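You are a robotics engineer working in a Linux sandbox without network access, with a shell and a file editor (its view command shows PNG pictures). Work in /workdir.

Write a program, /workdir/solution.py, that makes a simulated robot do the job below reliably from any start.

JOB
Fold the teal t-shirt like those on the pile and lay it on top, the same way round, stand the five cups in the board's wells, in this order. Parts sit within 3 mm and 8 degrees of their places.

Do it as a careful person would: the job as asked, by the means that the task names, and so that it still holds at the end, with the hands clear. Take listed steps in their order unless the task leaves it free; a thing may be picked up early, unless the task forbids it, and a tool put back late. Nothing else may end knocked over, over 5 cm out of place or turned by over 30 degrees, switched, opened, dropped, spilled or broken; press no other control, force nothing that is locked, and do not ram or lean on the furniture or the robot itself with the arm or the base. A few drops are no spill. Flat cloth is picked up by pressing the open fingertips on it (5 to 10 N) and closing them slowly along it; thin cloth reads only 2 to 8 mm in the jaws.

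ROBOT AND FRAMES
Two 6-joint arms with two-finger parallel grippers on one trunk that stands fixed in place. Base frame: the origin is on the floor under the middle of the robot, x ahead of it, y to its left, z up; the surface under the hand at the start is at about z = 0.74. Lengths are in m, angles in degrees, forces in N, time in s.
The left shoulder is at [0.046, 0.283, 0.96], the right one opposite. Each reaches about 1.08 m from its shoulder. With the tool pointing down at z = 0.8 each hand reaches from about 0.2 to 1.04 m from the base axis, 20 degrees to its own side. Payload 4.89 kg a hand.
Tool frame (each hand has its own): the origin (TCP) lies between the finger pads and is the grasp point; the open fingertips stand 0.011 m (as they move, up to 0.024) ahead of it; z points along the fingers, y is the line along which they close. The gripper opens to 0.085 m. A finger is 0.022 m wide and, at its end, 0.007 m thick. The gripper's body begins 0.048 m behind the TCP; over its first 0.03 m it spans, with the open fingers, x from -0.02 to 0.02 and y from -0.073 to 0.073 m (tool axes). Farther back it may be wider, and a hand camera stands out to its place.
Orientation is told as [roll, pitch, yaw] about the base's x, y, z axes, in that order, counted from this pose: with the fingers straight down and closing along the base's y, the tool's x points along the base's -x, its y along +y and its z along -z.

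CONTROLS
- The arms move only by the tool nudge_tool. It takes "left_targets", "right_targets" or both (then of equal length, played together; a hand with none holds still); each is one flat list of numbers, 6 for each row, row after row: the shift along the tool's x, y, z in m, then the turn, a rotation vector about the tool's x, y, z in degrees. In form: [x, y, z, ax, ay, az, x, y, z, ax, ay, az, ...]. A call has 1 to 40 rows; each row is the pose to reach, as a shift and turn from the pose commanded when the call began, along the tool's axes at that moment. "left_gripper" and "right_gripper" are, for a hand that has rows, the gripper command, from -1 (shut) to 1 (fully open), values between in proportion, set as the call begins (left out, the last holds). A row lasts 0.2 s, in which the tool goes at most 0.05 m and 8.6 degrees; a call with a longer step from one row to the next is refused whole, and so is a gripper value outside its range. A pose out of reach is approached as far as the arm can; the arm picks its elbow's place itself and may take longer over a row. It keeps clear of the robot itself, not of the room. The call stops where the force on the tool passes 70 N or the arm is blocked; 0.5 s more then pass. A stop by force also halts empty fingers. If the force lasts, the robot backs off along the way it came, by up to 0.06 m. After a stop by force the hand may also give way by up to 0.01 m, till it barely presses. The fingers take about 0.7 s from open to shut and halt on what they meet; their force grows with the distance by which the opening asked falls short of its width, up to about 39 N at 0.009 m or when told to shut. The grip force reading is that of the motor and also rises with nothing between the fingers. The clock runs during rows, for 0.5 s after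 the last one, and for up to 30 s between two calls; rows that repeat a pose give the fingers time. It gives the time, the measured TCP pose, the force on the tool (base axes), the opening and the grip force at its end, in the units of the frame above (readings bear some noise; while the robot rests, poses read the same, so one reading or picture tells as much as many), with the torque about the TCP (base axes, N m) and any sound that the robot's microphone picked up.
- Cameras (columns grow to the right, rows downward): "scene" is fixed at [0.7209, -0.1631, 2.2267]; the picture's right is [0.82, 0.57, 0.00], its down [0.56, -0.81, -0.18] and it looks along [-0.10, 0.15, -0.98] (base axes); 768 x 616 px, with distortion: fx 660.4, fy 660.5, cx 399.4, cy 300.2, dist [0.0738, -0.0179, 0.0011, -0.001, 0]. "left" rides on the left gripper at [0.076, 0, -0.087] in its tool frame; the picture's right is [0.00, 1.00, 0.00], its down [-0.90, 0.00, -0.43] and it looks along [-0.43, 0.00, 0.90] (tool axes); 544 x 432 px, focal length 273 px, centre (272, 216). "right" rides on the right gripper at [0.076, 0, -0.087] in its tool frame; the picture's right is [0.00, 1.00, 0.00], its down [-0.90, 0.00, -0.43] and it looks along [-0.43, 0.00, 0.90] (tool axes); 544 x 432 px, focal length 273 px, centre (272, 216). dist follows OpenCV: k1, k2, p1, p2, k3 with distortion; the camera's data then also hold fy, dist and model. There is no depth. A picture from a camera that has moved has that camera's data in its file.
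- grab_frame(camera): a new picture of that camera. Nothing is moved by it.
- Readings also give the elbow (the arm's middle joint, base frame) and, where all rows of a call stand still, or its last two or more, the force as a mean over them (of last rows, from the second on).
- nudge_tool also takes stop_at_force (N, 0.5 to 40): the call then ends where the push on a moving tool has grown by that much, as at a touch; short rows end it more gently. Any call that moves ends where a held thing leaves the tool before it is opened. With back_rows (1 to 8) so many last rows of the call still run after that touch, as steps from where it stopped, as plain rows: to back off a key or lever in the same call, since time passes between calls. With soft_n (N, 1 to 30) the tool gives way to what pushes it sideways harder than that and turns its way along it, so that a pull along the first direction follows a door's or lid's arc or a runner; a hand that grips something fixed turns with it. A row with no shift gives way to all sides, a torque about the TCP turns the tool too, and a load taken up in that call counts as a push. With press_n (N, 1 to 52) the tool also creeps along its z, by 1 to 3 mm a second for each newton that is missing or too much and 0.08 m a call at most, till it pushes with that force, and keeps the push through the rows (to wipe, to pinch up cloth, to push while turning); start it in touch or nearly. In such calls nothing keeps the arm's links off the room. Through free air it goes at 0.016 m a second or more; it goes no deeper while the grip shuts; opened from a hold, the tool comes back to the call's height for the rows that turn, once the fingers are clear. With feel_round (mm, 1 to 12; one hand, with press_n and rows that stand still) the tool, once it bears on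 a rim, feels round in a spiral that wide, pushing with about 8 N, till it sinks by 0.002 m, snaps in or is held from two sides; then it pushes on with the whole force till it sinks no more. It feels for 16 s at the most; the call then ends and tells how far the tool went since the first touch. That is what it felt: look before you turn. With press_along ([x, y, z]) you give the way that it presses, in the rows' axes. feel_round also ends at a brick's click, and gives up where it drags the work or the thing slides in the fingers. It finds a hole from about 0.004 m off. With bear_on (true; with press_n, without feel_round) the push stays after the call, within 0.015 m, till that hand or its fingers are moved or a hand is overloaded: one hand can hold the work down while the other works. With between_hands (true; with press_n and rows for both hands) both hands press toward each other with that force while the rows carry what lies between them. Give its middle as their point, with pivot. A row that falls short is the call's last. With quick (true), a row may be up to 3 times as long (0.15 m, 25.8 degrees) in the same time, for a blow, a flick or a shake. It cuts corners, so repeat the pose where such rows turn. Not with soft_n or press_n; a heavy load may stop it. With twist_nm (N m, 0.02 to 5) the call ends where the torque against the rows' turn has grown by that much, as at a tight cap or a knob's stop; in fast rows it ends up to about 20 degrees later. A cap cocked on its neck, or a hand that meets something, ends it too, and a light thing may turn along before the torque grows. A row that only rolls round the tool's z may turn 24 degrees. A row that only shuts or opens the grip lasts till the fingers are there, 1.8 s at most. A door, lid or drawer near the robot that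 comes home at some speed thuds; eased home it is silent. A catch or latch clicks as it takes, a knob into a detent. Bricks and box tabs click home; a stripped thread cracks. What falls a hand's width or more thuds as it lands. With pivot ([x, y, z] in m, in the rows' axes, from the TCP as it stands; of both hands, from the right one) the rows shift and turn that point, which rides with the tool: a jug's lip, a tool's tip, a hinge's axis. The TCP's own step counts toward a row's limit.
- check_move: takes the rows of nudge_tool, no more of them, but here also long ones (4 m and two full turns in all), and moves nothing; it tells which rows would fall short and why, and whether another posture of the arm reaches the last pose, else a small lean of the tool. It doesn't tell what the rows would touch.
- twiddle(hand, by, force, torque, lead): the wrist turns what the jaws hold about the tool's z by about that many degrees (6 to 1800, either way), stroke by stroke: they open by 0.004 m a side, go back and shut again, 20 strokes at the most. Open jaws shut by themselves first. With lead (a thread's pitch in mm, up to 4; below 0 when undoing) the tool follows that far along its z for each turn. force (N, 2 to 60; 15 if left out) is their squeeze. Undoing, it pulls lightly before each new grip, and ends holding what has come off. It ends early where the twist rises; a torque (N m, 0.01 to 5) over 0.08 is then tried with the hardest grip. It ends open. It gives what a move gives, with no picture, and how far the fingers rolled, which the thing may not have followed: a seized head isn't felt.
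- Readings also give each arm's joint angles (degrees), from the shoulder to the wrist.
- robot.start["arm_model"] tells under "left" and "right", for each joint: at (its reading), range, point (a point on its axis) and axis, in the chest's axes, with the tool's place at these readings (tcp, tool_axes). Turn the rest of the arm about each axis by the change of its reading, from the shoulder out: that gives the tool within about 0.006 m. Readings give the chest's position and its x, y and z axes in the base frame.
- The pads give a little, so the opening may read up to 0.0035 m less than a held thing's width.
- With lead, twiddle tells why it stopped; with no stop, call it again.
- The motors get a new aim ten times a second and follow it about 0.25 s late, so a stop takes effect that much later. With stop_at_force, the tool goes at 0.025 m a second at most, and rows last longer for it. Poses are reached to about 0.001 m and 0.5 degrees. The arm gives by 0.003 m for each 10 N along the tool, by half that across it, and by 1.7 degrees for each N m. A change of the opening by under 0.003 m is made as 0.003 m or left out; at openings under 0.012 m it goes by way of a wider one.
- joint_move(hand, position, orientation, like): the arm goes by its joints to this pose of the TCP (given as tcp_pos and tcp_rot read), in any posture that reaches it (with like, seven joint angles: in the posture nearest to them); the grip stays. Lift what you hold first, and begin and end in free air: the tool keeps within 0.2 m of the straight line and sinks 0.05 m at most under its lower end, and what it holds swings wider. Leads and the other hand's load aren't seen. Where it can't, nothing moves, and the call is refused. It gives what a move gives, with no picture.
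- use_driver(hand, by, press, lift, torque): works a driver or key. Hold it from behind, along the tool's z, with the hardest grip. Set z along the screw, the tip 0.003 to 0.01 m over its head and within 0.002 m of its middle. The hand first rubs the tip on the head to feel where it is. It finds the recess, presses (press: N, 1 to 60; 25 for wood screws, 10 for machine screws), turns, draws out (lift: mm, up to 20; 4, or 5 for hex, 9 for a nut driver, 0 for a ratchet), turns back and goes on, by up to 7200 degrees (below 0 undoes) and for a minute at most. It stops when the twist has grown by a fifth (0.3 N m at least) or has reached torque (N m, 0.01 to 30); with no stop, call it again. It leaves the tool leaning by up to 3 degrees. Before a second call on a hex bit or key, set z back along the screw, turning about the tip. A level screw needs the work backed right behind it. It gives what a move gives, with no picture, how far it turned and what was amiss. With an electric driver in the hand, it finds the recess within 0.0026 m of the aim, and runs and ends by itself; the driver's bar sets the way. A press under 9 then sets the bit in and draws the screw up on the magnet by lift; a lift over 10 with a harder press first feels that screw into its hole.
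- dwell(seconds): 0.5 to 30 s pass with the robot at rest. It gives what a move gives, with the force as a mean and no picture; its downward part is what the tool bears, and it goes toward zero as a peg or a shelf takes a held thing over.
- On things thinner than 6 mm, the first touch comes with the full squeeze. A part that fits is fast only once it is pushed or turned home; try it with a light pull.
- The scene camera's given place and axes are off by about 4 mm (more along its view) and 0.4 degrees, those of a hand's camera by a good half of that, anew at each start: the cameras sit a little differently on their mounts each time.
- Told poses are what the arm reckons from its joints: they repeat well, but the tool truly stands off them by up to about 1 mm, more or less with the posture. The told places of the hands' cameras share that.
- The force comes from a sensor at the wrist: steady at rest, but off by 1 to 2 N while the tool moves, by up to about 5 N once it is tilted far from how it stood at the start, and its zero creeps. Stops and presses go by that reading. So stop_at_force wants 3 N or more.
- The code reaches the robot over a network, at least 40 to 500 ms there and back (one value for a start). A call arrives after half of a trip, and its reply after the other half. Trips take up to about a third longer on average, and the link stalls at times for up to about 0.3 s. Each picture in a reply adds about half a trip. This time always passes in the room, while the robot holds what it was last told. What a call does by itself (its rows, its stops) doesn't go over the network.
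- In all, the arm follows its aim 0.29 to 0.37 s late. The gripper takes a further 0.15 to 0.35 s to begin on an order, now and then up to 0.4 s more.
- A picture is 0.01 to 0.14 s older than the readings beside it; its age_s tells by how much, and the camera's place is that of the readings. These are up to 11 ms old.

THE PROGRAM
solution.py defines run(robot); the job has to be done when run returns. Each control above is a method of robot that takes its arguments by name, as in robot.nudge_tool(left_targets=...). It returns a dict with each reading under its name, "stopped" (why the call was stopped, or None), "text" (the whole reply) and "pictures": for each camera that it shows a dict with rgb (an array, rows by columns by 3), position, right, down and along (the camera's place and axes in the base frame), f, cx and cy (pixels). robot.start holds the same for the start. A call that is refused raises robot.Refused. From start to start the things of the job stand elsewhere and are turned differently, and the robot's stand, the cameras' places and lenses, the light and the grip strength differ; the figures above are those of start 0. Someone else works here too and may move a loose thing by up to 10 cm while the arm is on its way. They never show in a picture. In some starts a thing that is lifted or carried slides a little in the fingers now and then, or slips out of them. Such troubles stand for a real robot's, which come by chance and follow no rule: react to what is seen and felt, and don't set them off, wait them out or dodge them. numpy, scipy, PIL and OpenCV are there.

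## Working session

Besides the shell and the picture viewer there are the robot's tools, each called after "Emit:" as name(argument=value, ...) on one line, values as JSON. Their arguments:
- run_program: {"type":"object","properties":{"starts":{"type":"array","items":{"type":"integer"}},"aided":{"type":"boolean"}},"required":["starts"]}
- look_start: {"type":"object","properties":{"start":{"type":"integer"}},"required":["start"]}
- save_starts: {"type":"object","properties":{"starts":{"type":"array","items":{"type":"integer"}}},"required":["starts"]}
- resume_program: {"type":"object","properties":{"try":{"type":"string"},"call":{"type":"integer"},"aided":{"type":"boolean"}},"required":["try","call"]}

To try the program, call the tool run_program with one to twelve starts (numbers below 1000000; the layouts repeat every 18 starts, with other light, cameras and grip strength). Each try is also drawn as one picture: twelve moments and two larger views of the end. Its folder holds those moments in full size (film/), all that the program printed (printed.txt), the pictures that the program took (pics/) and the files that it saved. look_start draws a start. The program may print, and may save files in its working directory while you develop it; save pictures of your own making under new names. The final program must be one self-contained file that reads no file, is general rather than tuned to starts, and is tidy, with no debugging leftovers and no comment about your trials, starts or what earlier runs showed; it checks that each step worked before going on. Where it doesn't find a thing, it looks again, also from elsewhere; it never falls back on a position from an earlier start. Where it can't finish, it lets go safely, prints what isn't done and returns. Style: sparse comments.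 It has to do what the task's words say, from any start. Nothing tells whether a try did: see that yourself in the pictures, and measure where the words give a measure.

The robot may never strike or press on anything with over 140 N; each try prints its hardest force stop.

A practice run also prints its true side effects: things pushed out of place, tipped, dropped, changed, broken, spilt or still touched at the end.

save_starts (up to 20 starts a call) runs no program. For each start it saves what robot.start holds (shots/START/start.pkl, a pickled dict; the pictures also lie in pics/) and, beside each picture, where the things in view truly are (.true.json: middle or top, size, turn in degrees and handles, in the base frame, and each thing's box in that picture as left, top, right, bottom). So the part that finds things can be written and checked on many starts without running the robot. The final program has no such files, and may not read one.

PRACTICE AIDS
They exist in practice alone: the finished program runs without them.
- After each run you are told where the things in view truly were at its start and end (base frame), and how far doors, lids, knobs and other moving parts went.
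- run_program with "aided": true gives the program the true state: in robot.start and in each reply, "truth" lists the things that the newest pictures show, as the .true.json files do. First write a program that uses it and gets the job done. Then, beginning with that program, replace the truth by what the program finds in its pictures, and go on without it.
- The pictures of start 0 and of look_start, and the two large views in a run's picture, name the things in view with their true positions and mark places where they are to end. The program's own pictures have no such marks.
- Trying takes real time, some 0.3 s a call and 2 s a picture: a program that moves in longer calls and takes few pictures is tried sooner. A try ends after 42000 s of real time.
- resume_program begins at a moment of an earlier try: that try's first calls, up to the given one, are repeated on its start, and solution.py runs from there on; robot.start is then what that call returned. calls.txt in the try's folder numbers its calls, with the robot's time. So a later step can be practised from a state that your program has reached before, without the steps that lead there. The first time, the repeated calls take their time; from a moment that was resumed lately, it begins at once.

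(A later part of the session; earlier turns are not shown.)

View /workdir/v/m.jpg

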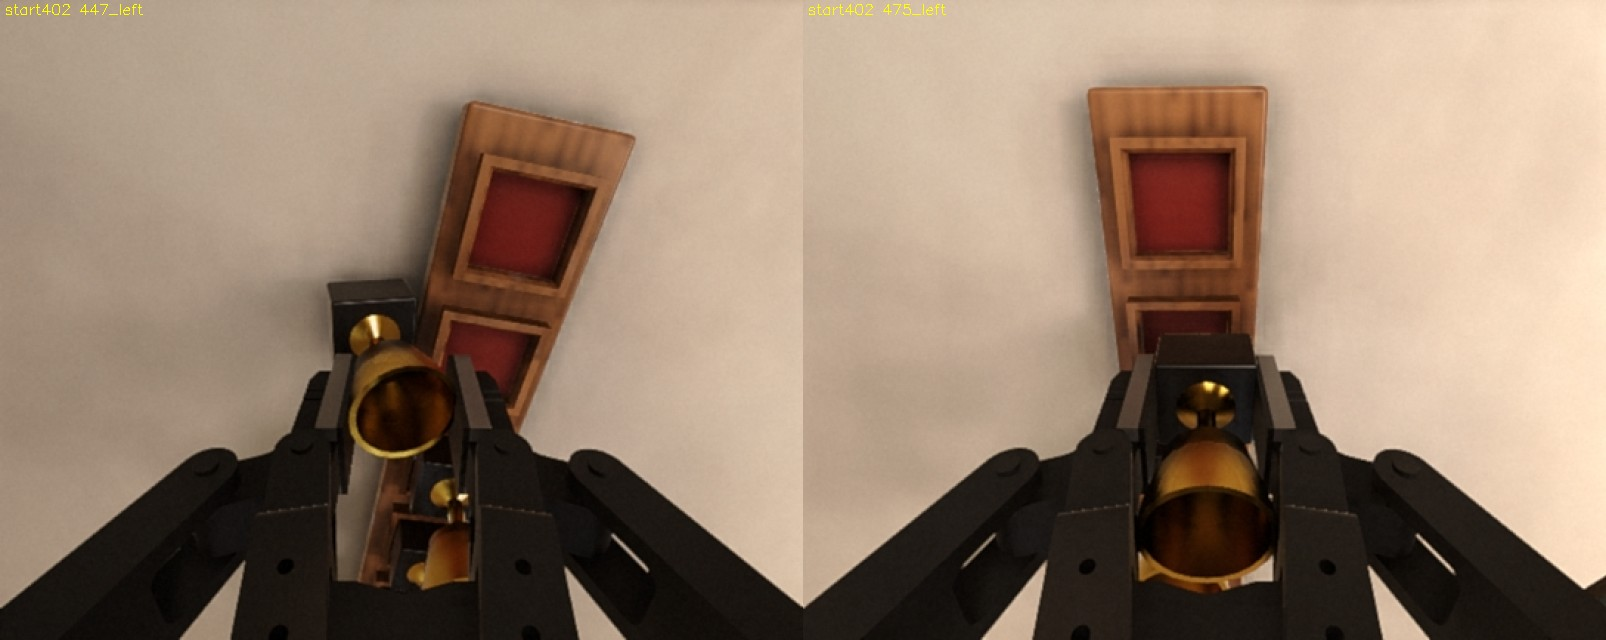

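```bash
cd /workdir; python3 rep7.py runs/061_*; cat src/f_cloth.py
```

```text
061_start390 12 [159, 166, 176] [146, 165, 180] [215, 198, 185] 215
061_start392 14 [160, 168, 178] [140, 174, 181] [206, 200, 183] 209
061_start393 15 [150, 164, 172] [140, 167, 171] [185, 180, 171] 189
061_start395 17 [150, 156, 164] [126, 164, 170] [173, 174, 169] 179
061_start396 0 [150, 160, 162] [130, 170, 170] [191, 191, 171] 197
061_start397 1 [164, 168, 172] [149, 170, 178] [188, 189, 177] 199
061_start398 2 [164, 168, 166] [142, 164, 170] [193, 187, 173] 194
061_start401 5 [174, 178, 180] [156, 174, 184] [196, 188, 184] 200
061_start402 6 [152, 159, 171] [132, 176, 180] [183, 185, 180] 187
061_start403 7 [152, 164, 168] [143, 163, 173] [190, 188, 173] 194
061_start404 8 [150, 160, 162] [141, 171, 180] [189, 186, 173] 194
061_start405 9 [153, 159, 161] [130, 168, 176] [192, 190, 177] 193


# The shirt

SLEEVE_INSET, SLEEVE_RUN, SLEEVE_WIPE = 0.024, 0.108, 0.045
# The strip is folded narrower than the pile, as it widens while it hangs from the hands.
STRIP_SHOULDER, STRIP_HEM, STRIP_LENGTH = 0.162, 0.17, 0.435
SHOULDER_U, HEM_U, CORNER_U = 0.08, 0.38, 0.418
SIDE_OPEN, SIDE_WIPE = 0.028, 0.04
HEM_SHORT, SHOULDER_SHORT, FLAP_HEIGHT, SHOULDER_HEIGHT = 0.066, 0.05, 0.012, 0.019
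END_GRIP, END_V, END_OPEN, END_PITCH, END_HEIGHT, END_WIPE, HALF_LONGER = 0.02, 0.066, 0.044, 5, 0.015, 0.04, 0.042
EDGE_OPEN, CARRY_GRIP = 0.038, 0.045
PUSH_LEAN, STROKE, HEM_LIMIT, NECK_LIMIT = 10, 0.065, 0.88, 0.53
# First and last (yaw, lean) that keep the arms apart; at the hem, each reaches farther than the one before.
SHOULDER_TILTS = (19, 39), (0, 39)
HEM_TILTS = [((-3, 33), (-10, 33)), ((-5, 34), (-15, 38)), ((-8, 35), (-20, 43)), ((-12, 37), (-28, 47))]
LIFT = [(0.024, 0.05, 16), (0.064, 0.13, 16), (0.124, 0.21, 25), (0.144, 0.295, 35)]
LAY = [(0.12, 0.26, 55), (0.19, 0.245, 70), (0.19, 0.2, 70), (0.17, 0.16, 66), (0.12, 0.11, 57), (0.063, 0.055, 50),
       (0.033, 0.03, 45), (0.015, 0.016, 45)]


def crosswise(side, yaw, pitch, lean):
    """A hand that closes along the yaw, points inward by lean and ahead by pitch."""
    return spin(z=yaw) @ spin(y=-pitch) @ tool(-90 * SIDES[side], lean)


def arc(start, end, height, turned, count=10):
    """The poses that carry a fingertip over an arch; start is (tip, tool axes)."""
    tip = start[0]
    return [at_tip(tip + (end - tip) * (1 - np.cos(np.pi * t)) / 2 + height * np.sin(np.pi * t) * UP,
                   blend(start, (tip, turned), t)[1]) for t in np.linspace(0, 1, count + 1)[1:]]


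def shoulders(frame, u):
    """Both hands' grips on the end of the strip."""
    return {side: (place(frame, (u, END_V * m), TABLE + 0.004), crosswise(side, frame[2], END_PITCH, 20))
            for side, m in SIDES.items()}


def carrying(frame, z, steps):
    """Both hands' poses on the fold's edge, for steps of (distance along the frame, height, pitch)."""
    paths = {side: [] for side in SIDES}
    for (u, up, pitch), (side, m) in itertools.product(steps, SIDES.items()):
        R = crosswise(side, frame[2], pitch, 30)
        paths[side].append((place(frame, (u, m * (CARRY_GRIP + 0.004)), z + up) - TIP * R[:, 2], R))
    return paths


def laying(pile):
    return carrying((*place(pile, (-PILE_HALF[0], 0))[:2], pile[2]), PILE_TOP, LAY)


def swung(pile, way, turn, slant=0):
    """The pile after it has gone so far to its left, along a bend that sets off at a slant."""
    return np.array([*(place(pile, (0, 0)) + way * heading(pile[2] + 90 + slant + turn / 2))[:2], pile[2] + turn])


def pushing(pile, way, turn, slant=0):
    """The right hand's poses and opening that swing the pile with both fingertips on its side."""
    # The far fingertip may rise only so much and still meet the same layer as the near one.
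    side, lean, rise, touch = ("right", 0, 0.01, 0.005) if way > 0 else ("left", PUSH_LEAN, 0.015, 0.028)
    off_centre = 0.008 * np.radians(turn) / way - SIDES[side] * PILE_HALF[1] * np.tan(np.radians(slant))
    stations = [(0, 0.02)] + [(t, 0) for t in np.linspace(0, 1, 9)] + [(1, 0.02)]
    for pitch in range(0, 34, 3):
        width, poses = min(0.06, rise / np.sin(np.radians(max(pitch, 1))) - 0.007), []
        for t, gap in stations:
            there = swung(pile, t * way, t * turn, slant)
            R = crosswise(side, there[2] + 3 * SIDES[side], pitch, lean)
            uv = 0.003 + touch * np.tan(np.radians(pitch)) + off_centre, SIDES[side] * (PILE_HALF[1] + 0.011 + gap)
            poses.append(at_tip(place(there, uv, TABLE + 0.002 + (width / 2 + 0.007) * abs(R[2, 1])), R))
        if reaches("right", poses):
            return poses, width
    return None


def plan_push(pile):
    """The shortest swing (way, turn) that brings the pile's far end within both hands' reach."""
    def short(there):
        return max(stretch(side, pose) for side, path in laying(there).items() for pose in path) - FULL_STRETCH

    if short(pile) < 0.003:
        return 0, 0
    swings = [(way, bend * way) for way in np.arange(0.02, 0.29, 0.01) for bend in (0, 60, 110, 160, 210, -60)]
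    for way, turn in sorted(swings, key=lambda swing: swing[0] + (swing[1] / 170) ** 2):
        there = swung(pile, way, turn)
        if short(there) < -0.006 and pushing(pile, way, turn) and pushing(there, -way, -turn):
            return way, turn
    raise Trouble("the pile is out of reach")


def plan_return(pile, home):
    def miss(swing):
        there = swung(pile, *swing)
        return np.linalg.norm([apart(there, home), wrap(there[2] - home[2]) / 900, swing[2] / 4000])
    choices = itertools.product(np.arange(-0.3, 0.06, 0.005), range(-210, 211, 30), range(-18, 19, 6))
    return min(((way, bend * way, slant) for way, bend, slant in choices), key=miss)


class Shirt:
    def __init__(self, rig, scene, cups):
        self.rig, self.scene, self.cups = rig, scene, cups
        self.frame, self.outline, self.view, self.rim = scene.shirt, SHIRT, None, None

    def without_pile(self, view):
        view.hide("teal", [place(self.scene.pile, box(*np.add(PILE_HALF, 0.004)), h) for h in (TABLE, PILE_TOP)])
        return view

    def look(self, u, distance, z):
        """The points that the shirt covers, seen from above the given place on its axis."""
        for back in (0, 0.06, 0.12):
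            spot = place(self.frame, (u - back, 0))
            self.view = self.without_pile(self.rig.look_at("left", spot, distance, self.frame[2]))
            self.scene.cloth, self.rim = cloth_points(self.view, spot, z)
            if self.view.pixels(self.scene.cloth + z * UP)[:, 1].min() > 3:
                break
        return self.scene.cloth

    def make_room(self, paths, width):
        poses = [pose for path in paths.values() for pose in path]
        self.cups.clear_away(lambda cup, margin: room(poses, width, cup) < 0.004 + margin)

    def holds(self, sides):
        return all(0.001 < self.rig.width(side) < 0.015 for side in sides)

    def press(self, grips, width):
        """Set the open fingertips on the cloth at each (tip, tool axes); gives the options that keep the push."""
        rig = self.rig
        poses = {side: at_tip(*grip) for side, grip in grips.items()}
        self.make_room({side: [pose] for side, pose in poses.items()}, width)
        if rig.travel(PARKED | {side: moved(pose, 0.075 * UP) for side, pose in poses.items()}, width):
            return None
        changes = [change(self.view, rig.look(side), "teal", tip) for side, (tip, _) in grips.items()]
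        zero = np.array([rig.force(side)[2] for side in grips])
        if max(changes) > 0.25 or rig.go({side: moved(pose, 0.009 * UP) for side, pose in poses.items()}):
            note("change", np.round(changes, 2), rig.last["stopped"])
            return None
        push = dict(press_n=7.5 + zero.mean(), press_along=unit(sum(-R[2] for _, R in grips.values())).tolist())
        rig.go(poses, **push)
        for _ in range(3):
            if min([rig.force(side)[2] for side in grips] - zero) > 5:
                break
            rig.shift(grips, np.zeros(3), hold=2, **push)
        return push

    def pinch(self, grips, width):
        push = self.press(grips, width)
        if push:
            if not self.rig.shift(grips, np.zeros(3), grip=0, **push) and self.holds(grips):
                return True
            note("MISSED", [self.rig.width(side) for side in grips], [round(float(self.rig.force(side)[2]), 1) for side in grips])
            self.rig.shift(grips, 0.003 * UP, grip=width + 0.01, hold=1)
        return False

    def release(self, wipes, width):
        """Open the fingers a little and draw each hand off the cloth."""
        self.rig.grip(wipes, width)
        self.rig.go({side: moved(self.rig.aim[side], wipe) for side, wipe in wipes.items()}, step=0.012)

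    def swing(self, m, uv, run, height, tilts):
        """The grip, the arch's end, its height and the turned tool that fold a point inward."""
        ahead = spin(z=self.frame[2])
        tip = place(self.frame, (uv[0], m * uv[1]), TABLE + 0.002)
        first, last = (ahead @ tool(m * yaw, lean) for yaw, lean in tilts)
        return (tip, first), tip + ahead @ (0, -m * run, height), 0.35 * run + 0.003, last

    def sleeve_swing(self, m, points):
        uv = local(self.frame, points) * (1, m)
        tip = max(uv[(uv[:, 0] < 0.3) & (uv[:, 1] < 0.275)], key=lambda p: p[1] - 0.1 * abs(p[0] - SHIRT[4, 0]))
        if tip[1] < 0.215 or tip[0] > 0.15:
            return {}
        grip = tip - SLEEVE_INSET * heading(105)[:2]
        return {list(SIDES)[m < 0]: self.swing(m, grip, SLEEVE_RUN, FLAP_HEIGHT, ((0, 0), (0, 0)))}

    def side_swings(self, m, points):
        """What each hand has to fold in on one side: the hem for the near arm, the shoulder for the other."""
        hem_hand, shoulder_hand = list(SIDES)[::m]
        uv = local(self.frame, points) * (1, m)

        def edge(u, sign=1):
            return np.max(sign * uv[np.abs(uv[:, 0] - u) < 0.01, 1], initial=0)

        def line(u, strip):
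            """Where the crease belongs; the second one makes up for the first."""
            return strip / 2 if edge(u, -1) > 0.13 else np.clip(strip - edge(u, -1), 0.06, 0.1)

        def wide(u):
            return edge(u) > 0.12 and edge(u) + edge(u, -1) > (0.285 if m > 0 else 0.21)

        def over(u, v, crease, short, *manner):
            return self.swing(m, (u, v - 0.017), 2 * (v - crease) - short, *manner)

        swings = {}
        note("w", m, [[round(float(x), 3) for x in (edge(u) + edge(u, -1), line(u, s) + edge(u, -1))] for u, s in ((SHOULDER_U, STRIP_SHOULDER), (0.38, STRIP_HEM))], top_z())
        if wide(SHOULDER_U):
            swings[shoulder_hand] = over(SHOULDER_U, edge(SHOULDER_U), line(SHOULDER_U, STRIP_SHOULDER),
                                         SHOULDER_SHORT, SHOULDER_HEIGHT, SHOULDER_TILTS)
        if wide(HEM_U):
            for tilts in HEM_TILTS:
                swings[hem_hand] = over(CORNER_U, edge(HEM_U), line(HEM_U, STRIP_HEM), HEM_SHORT, FLAP_HEIGHT, tilts)
                grip, end, _, turned = swings[hem_hand]
                if reaches(hem_hand, [moved(at_tip(*grip), 0.075 * UP), at_tip(end - (0, SIDE_WIPE * m, 0), turned)]):
                    break
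        return swings

    def tow(self):
        """How far to draw the shirt to the left, to leave room for the fingers and for the pile."""
        scene = self.scene
        pushed = swung(scene.pile, *plan_push(scene.pile))
        far = min(0.45, HEM_LIMIT + 0.02 - self.frame[0])
        for tow in np.arange(0, 0.12, 0.005):
            hem = place(self.frame, [(u, tow - 0.1665) for u in (0.3, 0.36, 0.42)])
            package = place(self.frame, [(far - u, tow - 0.095) for u in (0, 0.04, 0.08, 0.12)])
            sleeve = place(self.frame, SHIRT[5:8] + (0, tow + 0.012))
            roomy = outside(scene.pile, PILE_HALF, hem).min() > 0.025 and outside(pushed, PILE_HALF, package).min() > 0.025
            if roomy or scene.board is not None and outside(scene.board, BOARD_HALF, sleeve).min() < 0.015:
                break
        return tow

    def locate(self, m=0):
        """Find the shirt again by its last outline, but for the side m that may have been folded since."""
        points = self.look(0.19, 0.58, TABLE + 0.004)
        guess = search(evidence([self.view], "teal", TABLE + 0.004), self.outline, self.frame[2] + np.arange(-36, 37, 3),
                       box(1, 1) - (0, 0.94 * m))
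        kept = np.flatnonzero(m * self.outline[:, 1] < 0.055)
        self.frame = fit_outline([self.view], "teal", self.outline, guess, TABLE + 0.004, kept)[0]
        note("f", np.round(self.frame, 3), top_z())
        if m:
            self.outline = local(self.frame, self.rim)
        return points

    def slide(self, way, v, lean):
        """Slide the shirt by pressing on its shoulders."""
        grips = {side: (place(self.frame, (0.05, v * m), TABLE + 0.002), crosswise(side, self.frame[2], 0, lean))
                 for side, m in SIDES.items()}
        push = self.press(grips, 0.02)
        if push and not self.rig.shift(SIDES, way, step=0.008, hold=1, **push):
            self.frame = self.frame + way

    def draw_near(self):
        """Slide a shirt that lies far out toward the robot, to bring its hem within easy reach."""
        way = -np.clip(self.frame[0] - NECK_LIMIT, 0, 0.05) * heading(self.frame[2])
        if np.linalg.norm(way) > 0.02:
            cloth = self.locate()
            swept = np.vstack([cloth, cloth + way])[:, :2]
            self.cups.clear_away(lambda cup, margin: np.linalg.norm(swept - cup[:2], axis=1).min() < 0.035 + margin)
            self.slide(way, 0.1, 0)

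    def turn_over(self, swings, wipe, tow):
        rig, left = self.rig, heading(self.frame[2] + 90)
        if self.pinch({side: swing[0] for side, swing in swings.items()}, SIDE_OPEN):
            if tow > 0.005:
                rig.shift(swings, 0.006 * UP + tow * left, step=0.012)
            rig.follow({side: [moved(pose, tow * left) for pose in arc(*swing)] for side, swing in swings.items()})
            if not self.holds(swings) or rig.last["stopped"]: note("LOST", [rig.width(side) for side in swings], rig.last["stopped"])
            self.frame = self.frame + tow * left
            inward = {side: heading(bearing(end - grip[0])) for side, (grip, end, *_) in swings.items()}
            self.release({side: wipe * way for side, way in inward.items()}, 0.02)

    def fold_sides(self):
        self.draw_near()
        points = self.locate()
        folds = (self.sleeve_swing, SLEEVE_WIPE), (self.side_swings, SIDE_WIPE)
        for (plan, wipe), m in itertools.product(folds, (1, -1)):
            for attempt in itertools.count():
                swings = plan(m, points)
                if not swings:
                    break
                if attempt == 3:
                    raise Trouble("the shirt's sides are not folded in")
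                self.turn_over(swings, wipe, self.tow() if m > 0 and len(swings) == 2 else 0)
                points = self.locate(m)
        return points

    def hem_skew(self):
        """By how much the held strip has swung off its axis, in degrees."""
        u = STRIP_LENGTH - 0.07
        left, right = (side_edge(self.without_pile(self.rig.look(side, holding=True)), self.frame, u, m)
                       for side, m in SIDES.items())
        note("hem", round(left, 3), round(right, 3))
        return bearing((u, (left - right) / 2)) if 0.14 < left + right < 0.2 else 0

    def bring_over(self, depth):
        """Carry the pinched shoulders over the hem, aiming anew on the way."""
        rig, ahead = self.rig, heading(self.frame[2])
        tow = max(0, place(self.frame, (STRIP_LENGTH, 0))[0] - HEM_LIMIT) * ahead
        rig.shift(SIDES, 0.012 * UP - tow, step=0.025)
        self.frame = self.frame - tow

        def arches(skew, part):
            middle = place(self.frame + (0, 0, skew), (STRIP_LENGTH + HALF_LONGER - depth - END_OPEN / 2, 0))
            ends = shoulders((*middle[:2], self.frame[2] + 2 * skew), 0)
            return {side: arc(grip, ends[side][0] + END_HEIGHT * UP, 0.13, ends[side][1], 14)[part]
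                    for side, grip in shoulders(self.frame, depth).items()}

        stopped = rig.follow(arches(0, slice(10))) or rig.follow(arches(self.hem_skew(), slice(10, None)))
        note("halved", [rig.width(side) for side in SIDES], rig.last["stopped"])
        if stopped or not self.holds(SIDES):
            print("A shoulder fell short of the hem, so the shirt may not be neat.")
        self.release({side: END_WIPE * ahead for side in SIDES}, 0.022)

    def fold_in_half(self, points):
        depth = END_GRIP
        for _ in range(7):
            self.frame, length, _ = squared(points, self.frame)
            if length < 0.3:
                return
            # The near fingertips need the table under them.
            margin = self.frame[0] - front_edge(self.view, self.frame)
            note("strip", np.round(self.frame, 3), round(length, 3), round(_, 3), round(margin, 3), top_z())
            if margin < 0.012:
                self.slide((0.028 - margin) * heading(self.frame[2]), END_V, 20)
            elif self.pinch(shoulders(self.frame, depth), END_OPEN):
                self.bring_over(depth)
            else:
                depth += 0.006
            points = self.look(0.19, 0.58, TABLE + 0.004)
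        raise Trouble("the shirt is not folded in half")

    def lay_on_pile(self):
        rig, scene = self.rig, self.scene
        lay = laying(scene.pile)
        self.make_room(lay, 0.022)
        for _ in range(3):
            self.frame, length, width = squared(self.look(0.05, 0.4, TABLE + 0.012), self.frame)
            note("package", np.round(self.frame, 3), round(length, 3), round(width, 3))
            if length > 0.29 or width > 0.24:
                raise Trouble("the folded shirt has come apart")
            grips = {side: (place(self.frame, (EDGE_OPEN / 2 - 0.005, m * CARRY_GRIP), TABLE + 0.011),
                            crosswise(side, self.frame[2], 16, 30)) for side, m in SIDES.items()}
            if self.pinch(grips, EDGE_OPEN):
                break
        else:
            raise Trouble("the folded shirt could not be picked up")
        stopped = (rig.follow(carrying(self.frame, TABLE + 0.002, LIFT))
                   or rig.follow({side: path[:3] for side, path in lay.items()})
                   or rig.follow({side: path[3:] for side, path in lay.items()}, step=0.03))
        held = self.holds(SIDES)
        note("laid", [rig.width(side) for side in SIDES], stopped)
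        self.release({side: 0.015 * UP - 0.035 * heading(scene.pile[2]) for side in SIDES}, 0.022)
        if stopped or not held:
            raise Trouble("the shirt was lost on its way to the pile")
        view = rig.look_at("right", scene.pile, 0.4, scene.pile[2])
        rim = cloth_points(view, scene.pile, PILE_TOP + 0.012)[1]
        scene.pile_outline, scene.pile_top = local(scene.pile, rim), PILE_TOP + 0.016
        note("overhang", np.round(scene.pile_outline.min(0), 3), np.round(scene.pile_outline.max(0), 3), top_z())
        if outside(scene.pile, PILE_HALF, rim).max() > 0.045:
            raise Trouble("the shirt hangs over the pile's edge")

    def push_pile(self, way, turn, slant=0):
        """Push the pile one short stroke along a swing."""
        rig, pile = self.rig, self.scene.pile
        share = 1 / np.ceil(abs(way) / STROKE)
        plan = pushing(pile, share * way, share * turn, slant)
        if plan is None:
            raise Trouble("the pile cannot be pushed")
        poses, width = plan
        sweep = [swung(pile, t * way, t * turn, slant) for t in np.linspace(0, 1, 9)]
        self.cups.clear_away(lambda cup, margin: min(outside(there, PILE_HALF, cup) for there in sweep) < 0.035 + margin
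                             or room(poses, width, cup) < 0.004 + margin)
        rig.travel(PARKED | {"right": raised("right", poses[0], poses[0][0][2] + 0.08)}, width)
        if not rig.follow({"right": [moved(poses[0], 0.03 * UP), poses[0]]}, step=0.005, stop_at_force=6):
            rig.follow({"right": poses[1:]}, step=0.005, stop_at_force=25)
        self.scene.pile = swung(pile, share * way, share * turn, slant)
        note("push", round(way, 3), round(turn), slant, width, rig.last["stopped"], np.round(self.scene.pile, 3))

    def fetch_pile(self):
        for _ in range(8):
            way, turn = plan_push(self.scene.pile)
            if not way:
                return
            self.push_pile(way, turn)
            self.scene.find_pile()
            note("pile", np.round(self.scene.pile, 3))
        raise Trouble("the pile is out of reach")

    def return_pile(self, home):
        with contextlib.suppress(Trouble):
            for _ in range(7):
                swing = plan_return(self.scene.pile, home)
                if abs(swing[0]) < 0.018:
                    break
                self.push_pile(*swing)
                self.scene.find_pile()
                note("pile", np.round(self.scene.pile, 3))
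        if apart(self.scene.pile, home) > 0.045:
            print("The pile is not back in its place.")

    def fold(self):
        """A pile beyond the left hand's reach is pushed nearer for the laying, and back afterwards."""
        self.fold_in_half(self.fold_sides())
        self.scene.find_pile()
        home = self.scene.pile
        try:
            self.fetch_pile()
            self.lay_on_pile()
            self.scene.cloth = np.zeros((0, 3))
        finally:
            self.return_pile(home)
```

View /workdir/v/m.jpg

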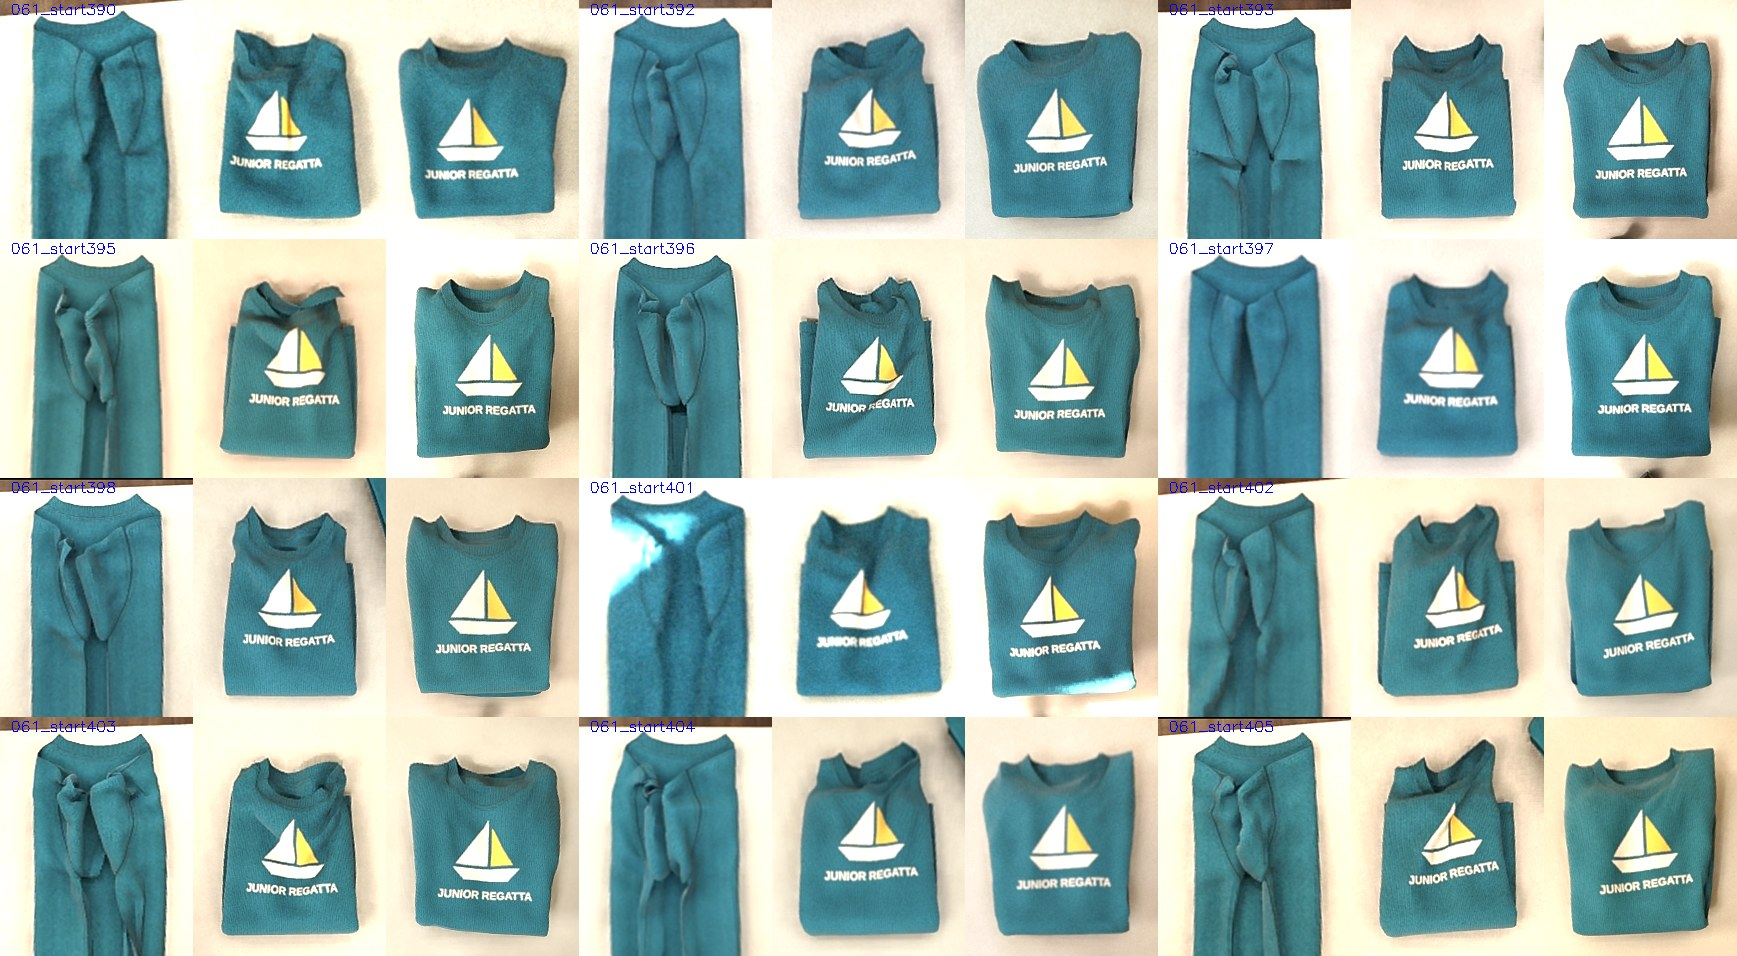

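```bash
cd /workdir && cat src/a_geom.py src/b_view.py src/g_main.py off.py; cat mks.sh dev/note.py dev/t_full.py dev/var.py dev/t_half.py mkres.py
```

```text
"""Folds the t-shirt, lays it on the pile, then stands the five cups in the board's wells."""
import contextlib
import itertools

import cv2
import numpy as np
from scipy.ndimage import map_coordinates
from scipy.optimize import minimize
from scipy.spatial.transform import Rotation

TABLE = 0.74
UP = np.array([0.0, 0.0, 1.0])
DOWN = np.diag([-1.0, 1.0, -1.0])
SIDES = {"left": 1, "right": -1}


def mirrored(half):
    return np.array(half + [(u, -v) for u, v in half[::-1] if v], float)


# Flat things are (x, y, heading); their own coordinates are u along the heading and v to its left.
SHIRT = mirrored([(0, 0), (-0.004, 0.03), (-0.018, 0.053), (0.023, 0.142), (0.092, 0.26), (0.184, 0.203),
                  (0.166, 0.1665), (0.434, 0.1665)])
FOLDED = mirrored([(0.093, 0), (0.096, 0.028), (0.106, 0.048), (0.085, 0.09), (-0.106, 0.083), (-0.113, 0.05)])
PILE_HALF, PILE_TOP = (0.115, 0.095), 0.782
CUP_HALF, PLINTH, CUP_TALL = 0.015, 0.017, 0.062
PLINTH_POINTS = np.array(list(itertools.product((-0.0147, 0.0147), (-0.0147, 0.0147), (0, PLINTH))))
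BOWL_POINTS = np.array([(r * np.cos(a), r * np.sin(a), z) for a in np.radians(range(0, 360, 24))
                        for z, r in ((0.033, 0.005), (0.04, 0.0105), (0.049, 0.0135), (0.063, 0.015))])
BOARD_HALF, WELL_PITCH = (0.138, 0.027), 0.052
WELL_HALF, FELT_HALF, WELL_FLOOR, WELL_RIM = 0.0162, 0.0151, 0.754, 0.76


class Trouble(Exception):
    pass


def spin(x=0.0, y=0.0, z=0.0):
    return Rotation.from_rotvec([x, y, z], degrees=True).as_matrix()


def turn_of(R):
    return Rotation.from_matrix(R).as_rotvec(degrees=True)


def unit(v):
    return np.asarray(v, float) / np.linalg.norm(v)


def heading(deg):
    return np.array([np.cos(np.radians(deg)), np.sin(np.radians(deg)), 0.0])


def bearing(v):
    return np.degrees(np.arctan2(v[1], v[0]))


def wrap(deg, period=360):
    return (deg + period / 2) % period - period / 2


def apart(a, b):
    return float(np.hypot(a[0] - b[0], a[1] - b[1]))


def place(thing, uv, z=TABLE):
    """From a thing's own coordinates to the base frame."""
    uv = np.asarray(uv, float)
    return (np.array([thing[0], thing[1], z]) + uv[..., :1] * heading(thing[2])
            + uv[..., 1:2] * heading(thing[2] + 90))


def local(thing, pts):
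    d = np.asarray(pts, float)[..., :2] - np.asarray(thing[:2])
    return np.stack([d @ heading(thing[2])[:2], d @ heading(thing[2] + 90)[:2]], -1)


def box(a, b):
    return np.array([(a, b), (-a, b), (-a, -b), (a, -b)])


def outside(thing, half, pts):
    """How far points lie outside a thing's rectangle."""
    return np.linalg.norm(np.maximum(np.abs(local(thing, pts)) - half, 0), axis=-1)


# Seeing

class View:
    """A hand camera's picture as colour layers that can be sampled at places in the room."""

    def __init__(self, picture, hand, shift, cast, opening):
        self.hand = hand
        self.camera = dict(picture, position=np.asarray(picture["position"]) + hand[1] @ shift)
        r, g, b = np.log(cv2.GaussianBlur(picture["rgb"].astype(np.float32), (0, 0), 0.7) + 8).transpose(2, 0, 1)
        rows, cols = np.indices(r.shape)
        x, y = np.abs(cols - picture["cx"]) / picture["f"], (rows - picture["cy"]) / picture["f"]
        free = (y < 0.015 + 1.1 * opening) | (y < 0.6) & (x < 3.7 * opening - 0.015) | (y < 0.42) & (x > 0.45 + 0.8 * y)
        cyan = (g + b) / 2 - r
        # Cloth pales in sunlight.
        teal = np.clip((cyan - max(cast + 0.1, -0.08)) / np.interp(np.exp(r), (140, 200), (0.4, 0.2)), 0, r < np.log(243))
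        lit = free & (np.maximum(r, g) <= max(np.log(235), np.percentile(r[free], 30)))
        plain = lit & (teal <= np.percentile(teal[lit], 10) + 0.15)
        table = plain & (b >= np.percentile(b[plain], 60))
        red, yellow = (tint - np.median(tint[table]) for tint in (r - g, g - b))
        layers = {"cyan": cyan, "teal": teal, "red": red, "dark": -g, "felt": red - np.maximum(yellow, 0),
                  "gold": np.clip((red + yellow) / 0.6, 0, 1), "yellow": np.clip(2 * yellow - 0.4, 0, 1),
                  "wood": np.clip(red / 0.3, 0, 1)}
        self.layers = {name: np.where(free, layer, np.nan) for name, layer in layers.items()} | {"r": r, "g": g}

    def pixels(self, pts, shift=0.0):
        cam = self.camera
        d = np.asarray(pts, float) - cam["position"] - shift
        depth = np.maximum(d @ cam["along"], 1e-3)[..., None]
        return cam["f"] * np.stack([d @ cam["right"], d @ cam["down"]], -1) / depth + (cam["cx"] - 0.5, cam["cy"] - 0.5)

    def sample(self, layer, px):
        return map_coordinates(self.layers[layer], [px[..., 1], px[..., 0]], order=1, cval=np.nan)

    def at(self, layer, pts):
        return self.sample(layer, self.pixels(pts))

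    def hide(self, layer, pts):
        cv2.fillConvexPoly(self.layers[layer], np.round(hull(self.pixels(pts))).astype(np.int32), np.nan)

    def steps(self, layer, edge, gap):
        """The layer's drop from inside to outside along an edge, and each sample's weight."""
        px, normal, weight = edge
        drop = self.sample(layer, px - gap * normal) - self.sample(layer, px + gap * normal)
        return np.nan_to_num(drop), weight * np.isfinite(drop)

    def contrast(self, layer, edge, gap, cap=np.inf):
        drop, weight = self.steps(layer, edge, gap)
        return np.clip(drop, -cap, cap) @ weight / max(weight.sum(), 0.5 * edge[2].sum())


def hull(px):
    return cv2.convexHull(px.reshape(-1, 2).astype(np.float32))[:, 0].astype(float)


def border(polygon, count=8, sides=slice(None)):
    """Sample points, outward normals and weights along the sides of a polygon."""
    step = np.roll(polygon, -1, 0) - polygon
    sense = np.sign(np.sum(polygon[:, 0] * step[:, 1] - polygon[:, 1] * step[:, 0]))
    polygon, step = polygon[sides], step[sides]
    length = np.linalg.norm(step, axis=1) + 1e-9
    px = polygon[:, None] + step[:, None] * ((np.arange(count) + 0.5) / count)[:, None]
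    normal = sense * step[:, ::-1] * [1, -1] / length[:, None]
    return px.reshape(-1, 2), normal.repeat(count, 0), length.repeat(count)


def joined(edges):
    return tuple(np.concatenate(part) for part in zip(*edges))


def fit(score, guess, scale, gaps):
    """Maximise score(parameters, gap) from coarse gaps to fine."""
    x, scale = np.array(guess, float), np.array(scale, float)
    for gap in gaps:
        simplex = np.vstack([np.zeros(len(x)), np.eye(len(x))]) * gap
        best = minimize(lambda d: -score(x + d * scale, gap), simplex[0], method="Nelder-Mead",
                        options=dict(initial_simplex=simplex, xatol=0.03 * gap, fatol=1e-3, maxfev=150))
        x = x + best.x * scale
    return x, -best.fun


def mount_shift(views, width):
    """The camera's offset on its mount, from where the finger pads show."""
    pad = np.array([(0.011, 0.001, -0.035), (0.011, 0.001, 0), (0.011, 0, 0), (-0.011, 0, 0),
                    (-0.011, 0, -0.023)]) + [0, width / 2, 0.0098]

    def score(shift, gap):
        total = 0
        for view in views:
            tcp, R = view.hand
            shapes = [view.pixels(tcp + pad * [1, m, 1] @ R.T, R @ shift) for m in (1, -1)]
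            seam, rim = (joined([border(shape, 10, sides) for shape in shapes]) for sides in ([0], [2, 3]))
            # A pad is darker than its finger, but its face may be lit more brightly than what lies behind it.
            steps = np.append(-view.steps("g", seam, gap)[0], np.abs([view.steps(c, rim, gap)[0] for c in "rg"]).max(0))
            total += np.average(np.clip(steps, -0.6, 0.6), weights=np.append(seam[2], rim[2]))
        return total / len(views) - 150 * shift @ shift

    grid = np.array(list(itertools.product(np.arange(-0.006, 0.007, 0.003), repeat=3)))
    seeds = sorted(grid, key=lambda shift: -score(shift, 5))[:3]
    return max((fit(score, seed, [0.0005] * 3, (4, 2, 1)) for seed in seeds), key=lambda found: found[1])


CELL = 0.005
GRID = np.stack(np.meshgrid(np.arange(0.25, 1.35, CELL), np.arange(-0.9, 0.9, CELL), 0.0, indexing="ij"), -1)[:, :, 0]


def colour_cast(views):
    """How cyan the bare table looks to a camera."""
    return np.nanpercentile([view.at("cyan", GRID[70:150:2, 80:280:2] + TABLE * UP) for view in views], 25)


def evidence(views, layer, z, grid=GRID):
    """A layer seen from above: 1 for it, -1 against it, 0 where nothing is seen."""
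    maps = np.array([view.at(layer, grid + z * UP) for view in views])
    seen = np.isfinite(maps).sum(0)
    return np.where(seen > 0, 2 * np.nansum(maps, 0) / np.maximum(seen, 1) - 1, 0).astype(np.float32)


def painted(polygon, origin, shape):
    corners = np.round((polygon[:, 1::-1] - origin[1::-1]) / CELL).astype(np.int32)
    return cv2.fillPoly(np.zeros(shape, np.uint8), [corners], 1)


def search(signs, outline, angles=range(-180, 180, 6), trusted=box(1, 1)):
    """Where the trusted part of an outline best matches a map of evidence."""
    half = int(np.linalg.norm(outline, axis=1).max() / CELL) + 5
    found = []
    for angle in angles:
        inner, used = (painted(place((0, 0, angle), shape), np.full(2, -half * CELL), (2 * half + 1,) * 2)
                       for shape in (outline, trusted))
        kernel = (2.0 * inner - cv2.dilate(inner, np.ones((7, 7), np.uint8))) * used
        match = cv2.filter2D(signs, -1, kernel / np.abs(kernel).sum(), borderType=cv2.BORDER_CONSTANT)
        i = np.unravel_index(match.argmax(), match.shape)
        found.append((match[i], (*GRID[i][:2], angle)))
    return max(found)[1]


def fit_outline(views, layer, outline, guess, z, sides=slice(None)):
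    """Fit a flat thing's outline; a side that faces the camera shows down to the table."""
    middles, normals, _ = border(place(guess, outline)[:, :2], 1)
    drops = [(np.sum((v.camera["position"][:2] - middles) * normals, 1) > 0) * (z - TABLE) for v in views]

    def score(pose, gap):
        total = seen = whole = 0
        for view, drop in zip(views, drops):
            top, foot = (border(view.pixels(place(pose, outline, h)), 10, sides) for h in (z, (z + 3 * TABLE) / 4))
            px = np.where(drop[sides].repeat(10)[:, None] > 0, foot[0], top[0])
            step, weight = view.steps(layer, (px, *top[1:]), gap)
            total, seen, whole = total + step @ weight, seen + weight.sum(), whole + top[2].sum()
        return total / max(seen, 0.7 * whole / len(views))
    return fit(score, guess, (0.002, 0.002, 0.4), (10, 5, 2.5, 1.5))


def fit_pile(views, outline, guess, top):
    ways = (0, 180) if outline is FOLDED else (0,)
    return max((fit_outline(views, "teal", outline, np.add(guess, (0, 0, way)), top - 0.004) for way in ways),
               key=lambda found: found[1])


def patch(spot, half, cell=0.002):
    span = np.arange(-half, half, cell)
    return np.stack(np.meshgrid(spot[0] + span, spot[1] + span, 0.0, indexing="ij"), -1)[:, :, 0]


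def cloth_points(view, spot, z):
    """Points that cover the piece of cloth nearest to the spot, and its outline."""
    grid = patch(spot, 0.4)
    mask = (evidence([view], "teal", z, grid) > 0.05).astype(np.uint8)
    mask = cv2.morphologyEx(mask, cv2.MORPH_OPEN, np.ones((3, 3), np.uint8))
    pieces = [c for c in cv2.findContours(mask, cv2.RETR_EXTERNAL, cv2.CHAIN_APPROX_NONE)[0] if cv2.contourArea(c) > 3000]
    if not pieces:
        raise Trouble("the shirt is not in sight")
    piece = max(pieces, key=lambda c: cv2.pointPolygonTest(c, (len(grid) / 2, len(grid) / 2), True))
    return grid[cv2.drawContours(np.zeros_like(mask), [piece], 0, 1, -1) > 0], grid[piece[::8, 0, 1], piece[::8, 0, 0]]


def squared(points, guess):
    """A frame on the middle of a folded garment's near edge, and the garment's length and width."""
    turn = cv2.minAreaRect(local(guess, points).astype(np.float32))[2]
    guess = np.add(guess, (0, 0, wrap(turn, 90)))
    uv = local(guess, points)
    us = uv[:, 0].min() + np.ptp(uv[:, 0]) * np.array([0.1, 0.14, 0.18, 0.22, 0.26, 0.84, 0.87, 0.9])
    spans = np.array([np.percentile(uv[np.abs(uv[:, 0] - u) < 0.004, 1], [0, 100]) for u in us])
    slope, offset = np.polyfit(us, spans.mean(1), 1)
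    frame = (*place(guess, (0, offset))[:2], guess[2] + bearing((1, slope)))
    uv = local(frame, points)
    near, far = np.percentile(uv[np.abs(np.abs(uv[:, 1]) - 0.055) < 0.015, 0], [0.5, 99.5])
    return np.array([*place(frame, (near, 0))[:2], frame[2]]), far - near, np.ptp(uv[:, 1])


def front_edge(view, spot):
    """Where the floor ends and the table begins, to either side of a spot; 0 if that is out of sight."""
    grid = patch(spot, 0.16)[40:110, np.r_[:25, -25:0]] + TABLE * UP
    floor = view.at("dark", grid) + 3 * view.at("red", grid)
    drop = np.median(np.nan_to_num(floor[:-4] - floor[4:]), 1)
    return grid[drop.argmax() + 2, 0, 0] if drop.max() > 0.5 else 0


def side_edge(view, frame, u, m):
    """How far out from a frame's axis the cloth's edge lies, on the side m."""
    vs = np.arange(0.035, 0.135, 0.002)
    uv = np.stack(np.meshgrid(u + np.arange(-0.02, 0.02, 0.002), m * vs), -1)
    teal = view.at("teal", place(frame, uv, TABLE + 0.004))
    drop = np.median(np.nan_to_num(teal[:-4] - teal[4:]), 1)
    return np.median(vs[2:-2][drop > 0.8 * drop.max()]) if drop.max() > 0.4 else np.nan


def change(before, after, layer, spot):
    """The share of the table around a spot that has gained or lost a colour between two views."""
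    old, new = (evidence([view], layer, spot[2], patch(spot, 0.06)) for view in (before, after))
    return np.sum(old * new < -0.3) / max(np.sum(old * new != 0), 1000)


def cup_edges(view, cup, lying=False, z=TABLE):
    """The borders of a cup's bowl and of what shows of its plinth. A lying cup's bowl points along its heading."""
    R = spin(z=cup[2]) @ spin(y=90 * lying)
    foot = np.array([*cup[:2], z + CUP_HALF * lying]) - PLINTH / 2 * lying * R[:, 2]
    bowl, plinth = (hull(view.pixels(foot + part @ R.T)) for part in (BOWL_POINTS, PLINTH_POINTS))
    px, normal, weight = border(plinth, 8)
    middles, out, _ = border(bowl, 1)
    clear = (px @ out.T - np.sum(middles * out, 1)).max(1)
    return border(bowl, 2), (px, normal, weight * np.clip(clear / 2, 0, 1) + 1e-6)


def fit_cup(view, bowl, lying=False):
    """Fit a cup whose bowl shows where that of a cup standing at this place would."""
    def parts(cup, gap):
        edges = cup_edges(view, cup, lying)
        return view.contrast("gold", edges[0], gap), view.contrast("dark", edges[1], gap, 0.6) / 0.6

    ray = (*bowl[:2], TABLE + 0.054) - view.camera["position"]
    pixel = np.linalg.norm(ray) / view.camera["f"]
    scale = (pixel, pixel, (1500 if lying else 3500) * pixel)
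    if lying:
        low = bowl[:2] - ray[:2] / ray[2] * (0.054 - CUP_HALF)
        seeds = [(*(low - 0.043 * heading(a)[:2]), a) for a in range(0, 360, 10)]
    else:
        rough = fit(lambda cup, gap: parts(cup, gap)[0], (*bowl[:2], 0), scale, (4, 2))[0]
        seeds = [(*rough[:2], a) for a in range(0, 90, 10)]
    seed = max(seeds, key=lambda cup: sum(parts(cup, 2 + lying)))
    cup = fit(lambda c, gap: sum(parts(c, gap)), seed, scale, (4, 2, 1.2)[not lying:])[0]
    return np.append(cup, lying), np.sqrt(np.prod(np.maximum(parts(cup, max(2, 0.0025 / pixel)), 0)))


def distinct(fits):
    kept = []
    for found in sorted(fits, key=lambda f: -f[1]):
        if all(apart(found[0], other[0]) > 0.028 for other in kept):
            kept.append(found)
    return kept


def find_bowls(view):
    def ring(size):
        samples = np.array([view.at("gold", GRID + size * heading(a) + (TABLE + 0.054) * UP) for a in range(0, 360, 30)])
        return np.nan_to_num(samples, nan=0.4).mean(0, dtype=np.float32)
    match = ring(0.009) - ring(0.024)
    peaks = np.argwhere((match > 0.4) & (match == cv2.dilate(match, np.ones((5, 5), np.uint8))))
    return [GRID[tuple(i)] for i in sorted(peaks, key=lambda i: -match[tuple(i)])[:14]]


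def find_cups(view, wanted=lambda spot: True, least=0.5):
    """(cup, score) for each cup in sight."""
    found = []
    for bowl in filter(wanted, find_bowls(view)):
        fits = [fit_cup(view, bowl)]
        if fits[0][1] < 0.75:
            fits.append(fit_cup(view, bowl, True))
        found.append(max(fits, key=lambda f: f[1]))
    return distinct([f for f in found if f[1] > least])


def well_at(board, i):
    return np.array([*place(board, ((i - 2) * WELL_PITCH, 0))[:2], board[2]])


def well_edge(view, well):
    """The part of a well's red floor that shows past its rim."""
    floor, rim = (hull(view.pixels(place(well, box(half, half), z))).astype(np.float32)
                  for half, z in ((FELT_HALF, WELL_FLOOR), (WELL_HALF, WELL_RIM)))
    area, shown = cv2.intersectConvexConvex(floor, rim)
    return border(shown[:, 0].astype(float) if area > 1 else floor.astype(float), 6)


def fit_wells(view, guess, wells):
    def score(board, gap):
        return view.contrast("red", joined([well_edge(view, well_at(board, i)) for i in wells]), gap, 0.5)
    pixel = np.linalg.norm(view.camera["position"] - (*guess[:2], TABLE)) / view.camera["f"]
    return fit(score, guess, (pixel, pixel, 500 * pixel), (5, 2.5, 1.2))


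def felt_shows(view, well):
    """The share of a well's floor that shows red."""
    spots = np.array(list(itertools.product((-0.007, 0, 0.007), repeat=2)))
    return np.mean(np.nan_to_num(view.at("felt", place(well, spots, WELL_FLOOR))) > 0.17)


def bowl_shows(view, well):
    """How well a bowl shows just where that of a cup standing in the well would."""
    return view.contrast("yellow", cup_edges(view, well, z=WELL_FLOOR)[0], 3)


def find_board(views, known=()):
    outline = box(*BOARD_HALF)
    board, score = fit_outline(views, "wood", outline, search(evidence(views, "wood", 0.75), outline), 0.753)
    board[2] = wrap(board[2], 180)
    slid = [np.array([*place(board, (u, 0))[:2], board[2]]) for u in np.arange(-0.02, 0.021, 0.002)] + list(known)
    wells = [[well_at(b, i) for i in range(5)] for b in slid]
    marks = [sum(max(v.contrast("red", well_edge(v, w), 3, 0.5), bowl_shows(v, w)) for w in row for v in views)
             for row in wells]
    return slid[np.argmax(marks)], score


def run(robot):
    rig = Rig(robot)
    scene = Scene(rig)
    cups = Cups(rig, scene)
    undone = ["folding the shirt onto the pile", "standing the cups in the wells"]
    try:
        scene.survey()
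        Shirt(rig, scene, cups).fold()
        undone.pop(0)
        cups.fill_wells()
    except (Trouble, robot.Refused) as trouble:
        print(f"Stopped, as {trouble}. Not done: {'; '.join(undone)}.")
        cups.put_down()
        rig.grip(SIDES, CUP_OPEN)
    rig.park(*SIDES)
# offline helpers: replay the survey on saved pictures
import sys,time,glob,os
from top import load
from lay import layouts
for f in sorted(glob.glob('/workdir/src/[a-f]_*.py')): exec(open(f).read())
note=lambda *a:None
def hand_of(p):
    A=np.array([[0,1,0],[-.903,0,-.4297],[-.4297,0,.903]]).T
    R=np.array([p['right'],p['down'],p['along']]).T@A.T
    R=Rotation.from_matrix(R).as_matrix()
    return p['position']-R@[0.076,0,-0.0863],R
def view(f,shift=np.zeros(3),w=.085,cast=-.1):
    p=load(f); return View(p,hand_of(p),shift,cast,w)
def pics(d,side): return sorted(glob.glob(f'{d}/pics/*_{side}.png'))
def mounts(d):
    return {s:mount_shift([view(f) for f in pics(d,s)[:2]],.0853)[0] for s in SIDES}
def casts(d):
    return {s:colour_cast([view(f) for f in pics(d,s)[:2]]) for s in SIDES}
def survey_views(d):
    M=mounts(d)
    C=casts(d)
    return [view(pics(d,s)[i],M[s],cast=C[s]) for i in (2,3) for s in SIDES],M
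L=layouts()
#!/bin/bash
cd /workdir; cat src/[a-f]_*.py "$@" > solution.py; python3 -m py_compile solution.py && echo built


import os, time, re
T0 = time.time()
START = int(re.findall(r"start(\d+)", os.getcwd())[-1]) if "start" in os.getcwd() else -1
RIG = []; QUIET = {'f', 'push', 'pile', 'halved', 'w', 'strip', 'package', 'laid', 'V', 'overhang', 'hem'}
def note(*a):
    open('notes.txt','a').write(' '.join(str(x) for x in a)+'\n')
    if str(a[0]) in QUIET: return
    print(f"[{RIG[0].last['time_s'] if RIG else 0:.0f}s {time.time()-T0:.0f}w]", *[str(x)[:110] for x in a], flush=True)
def truth_of(reply, name):
    return [t for t in reply.get("truth", []) if t["name"] == name]
TRUTH = []
def top_z():
    return TRUTH[-1] if TRUTH else None
def spy(robot):
    grab = robot.grab_frame
    class R:
        def __getattr__(s, k): return getattr(robot, k)
        def grab_frame(s, **k):
            r = grab(**k)
            TRUTH.extend(t.get("top_z") for t in truth_of(r, "teal t-shirt"))
            return r
    return R()
VARIANTS = {}
STOP_AFTER = "all"
def run(robot):
    robot = spy(robot)
    rig = Rig(robot); RIG.append(rig)
    scene = Scene(rig)
    scene.survey()
    globals().update(VARIANTS.get(START, {}))
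    if START in VARIANTS: note('V', VARIANTS.get(START))
    cups = Cups(rig, scene)
    shirt = Shirt(rig, scene, cups)
    try:
        if STOP_AFTER == "sides":
            shirt.fold_sides(); return
        if STOP_AFTER == "half":
            shirt.fold_in_half(shirt.fold_sides()); return
        shirt.fold()
    except Trouble as t:
        note("TROUBLE", t)
        cups.put_down(); rig.grip(SIDES, CUP_OPEN)
    if STOP_AFTER == "all":
        try:
            cups.fill_wells()
        except Trouble as t:
            note("TROUBLE", t)
    rig.look_at("right", scene.pile, 0.36, scene.pile[2])
    p = scene.pile
    rig.travel({"right": (place(p, (0, -0.24), 0.85), tool(p[2] + 90, 35))})
    robot.grab_frame(camera="right"); print(top_z())
STOP_AFTER = "cloth"
def run(robot):
    robot, rig, scene, shirt = setup(robot)
    QUIET.clear()
    p, R = rig.aim["left"]; a = R @ (-0.19, 0, 0.98); c = p + R @ LENS; c = c + a * (TABLE - c[2]) / a[2]
    shirt.frame = np.array([c[0] - 0.19, c[1], 0])
    follow = rig.follow; done = []
    def follow2(paths, **k):
        if len(paths.get("left", ())) == 10 and not done:
            done.append(1)
            follow({s: p[:3] for s, p in paths.items()}); rig.grip(["left"], .03)
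            follow({s: p[3:7] for s, p in paths.items()}); rig.grip(["left"], 0)
            return follow({s: p[7:] for s, p in paths.items()})
        return follow(paths, **k)
    rig.follow = follow2
    shirt.fold_in_half(shirt.look(0.19, 0.58, TABLE + 0.004))
# usage: mkres.py dirs... -> dev/x.py with calibrations + a setup() for resumed tries
from off import *
out={}
for d in sys.argv[1:]:
    n=int(d.split('start')[1]); l=L[n%18]
    out[n]=dict(mount={k:np.round(v,5).tolist() for k,v in mounts(d).items()},cast={k:float(v) for k,v in casts(d).items()},pile=[*map(float,l['pile'][:2]),l['pile_az']],neck=[*map(float,l['neck'][:2]),0.])
open('dev/x.py','w').write('CAL = '+repr(out)+'''
def setup(robot):
    robot = spy(robot); c = CAL[START]
    rig = Rig(robot); RIG.append(rig)
    rig.mount = {s: np.array(v) for s, v in c["mount"].items()}; rig.cast = c["cast"]
    scene = Scene(rig); scene.pile = np.array(c["pile"]); scene.shirt = np.array(c["neck"]); scene.shirt[0] -= np.clip(scene.shirt[0] - .53, 0, .05)
    return robot, rig, scene, Shirt(rig, scene, Cups(rig, scene))
''')
```

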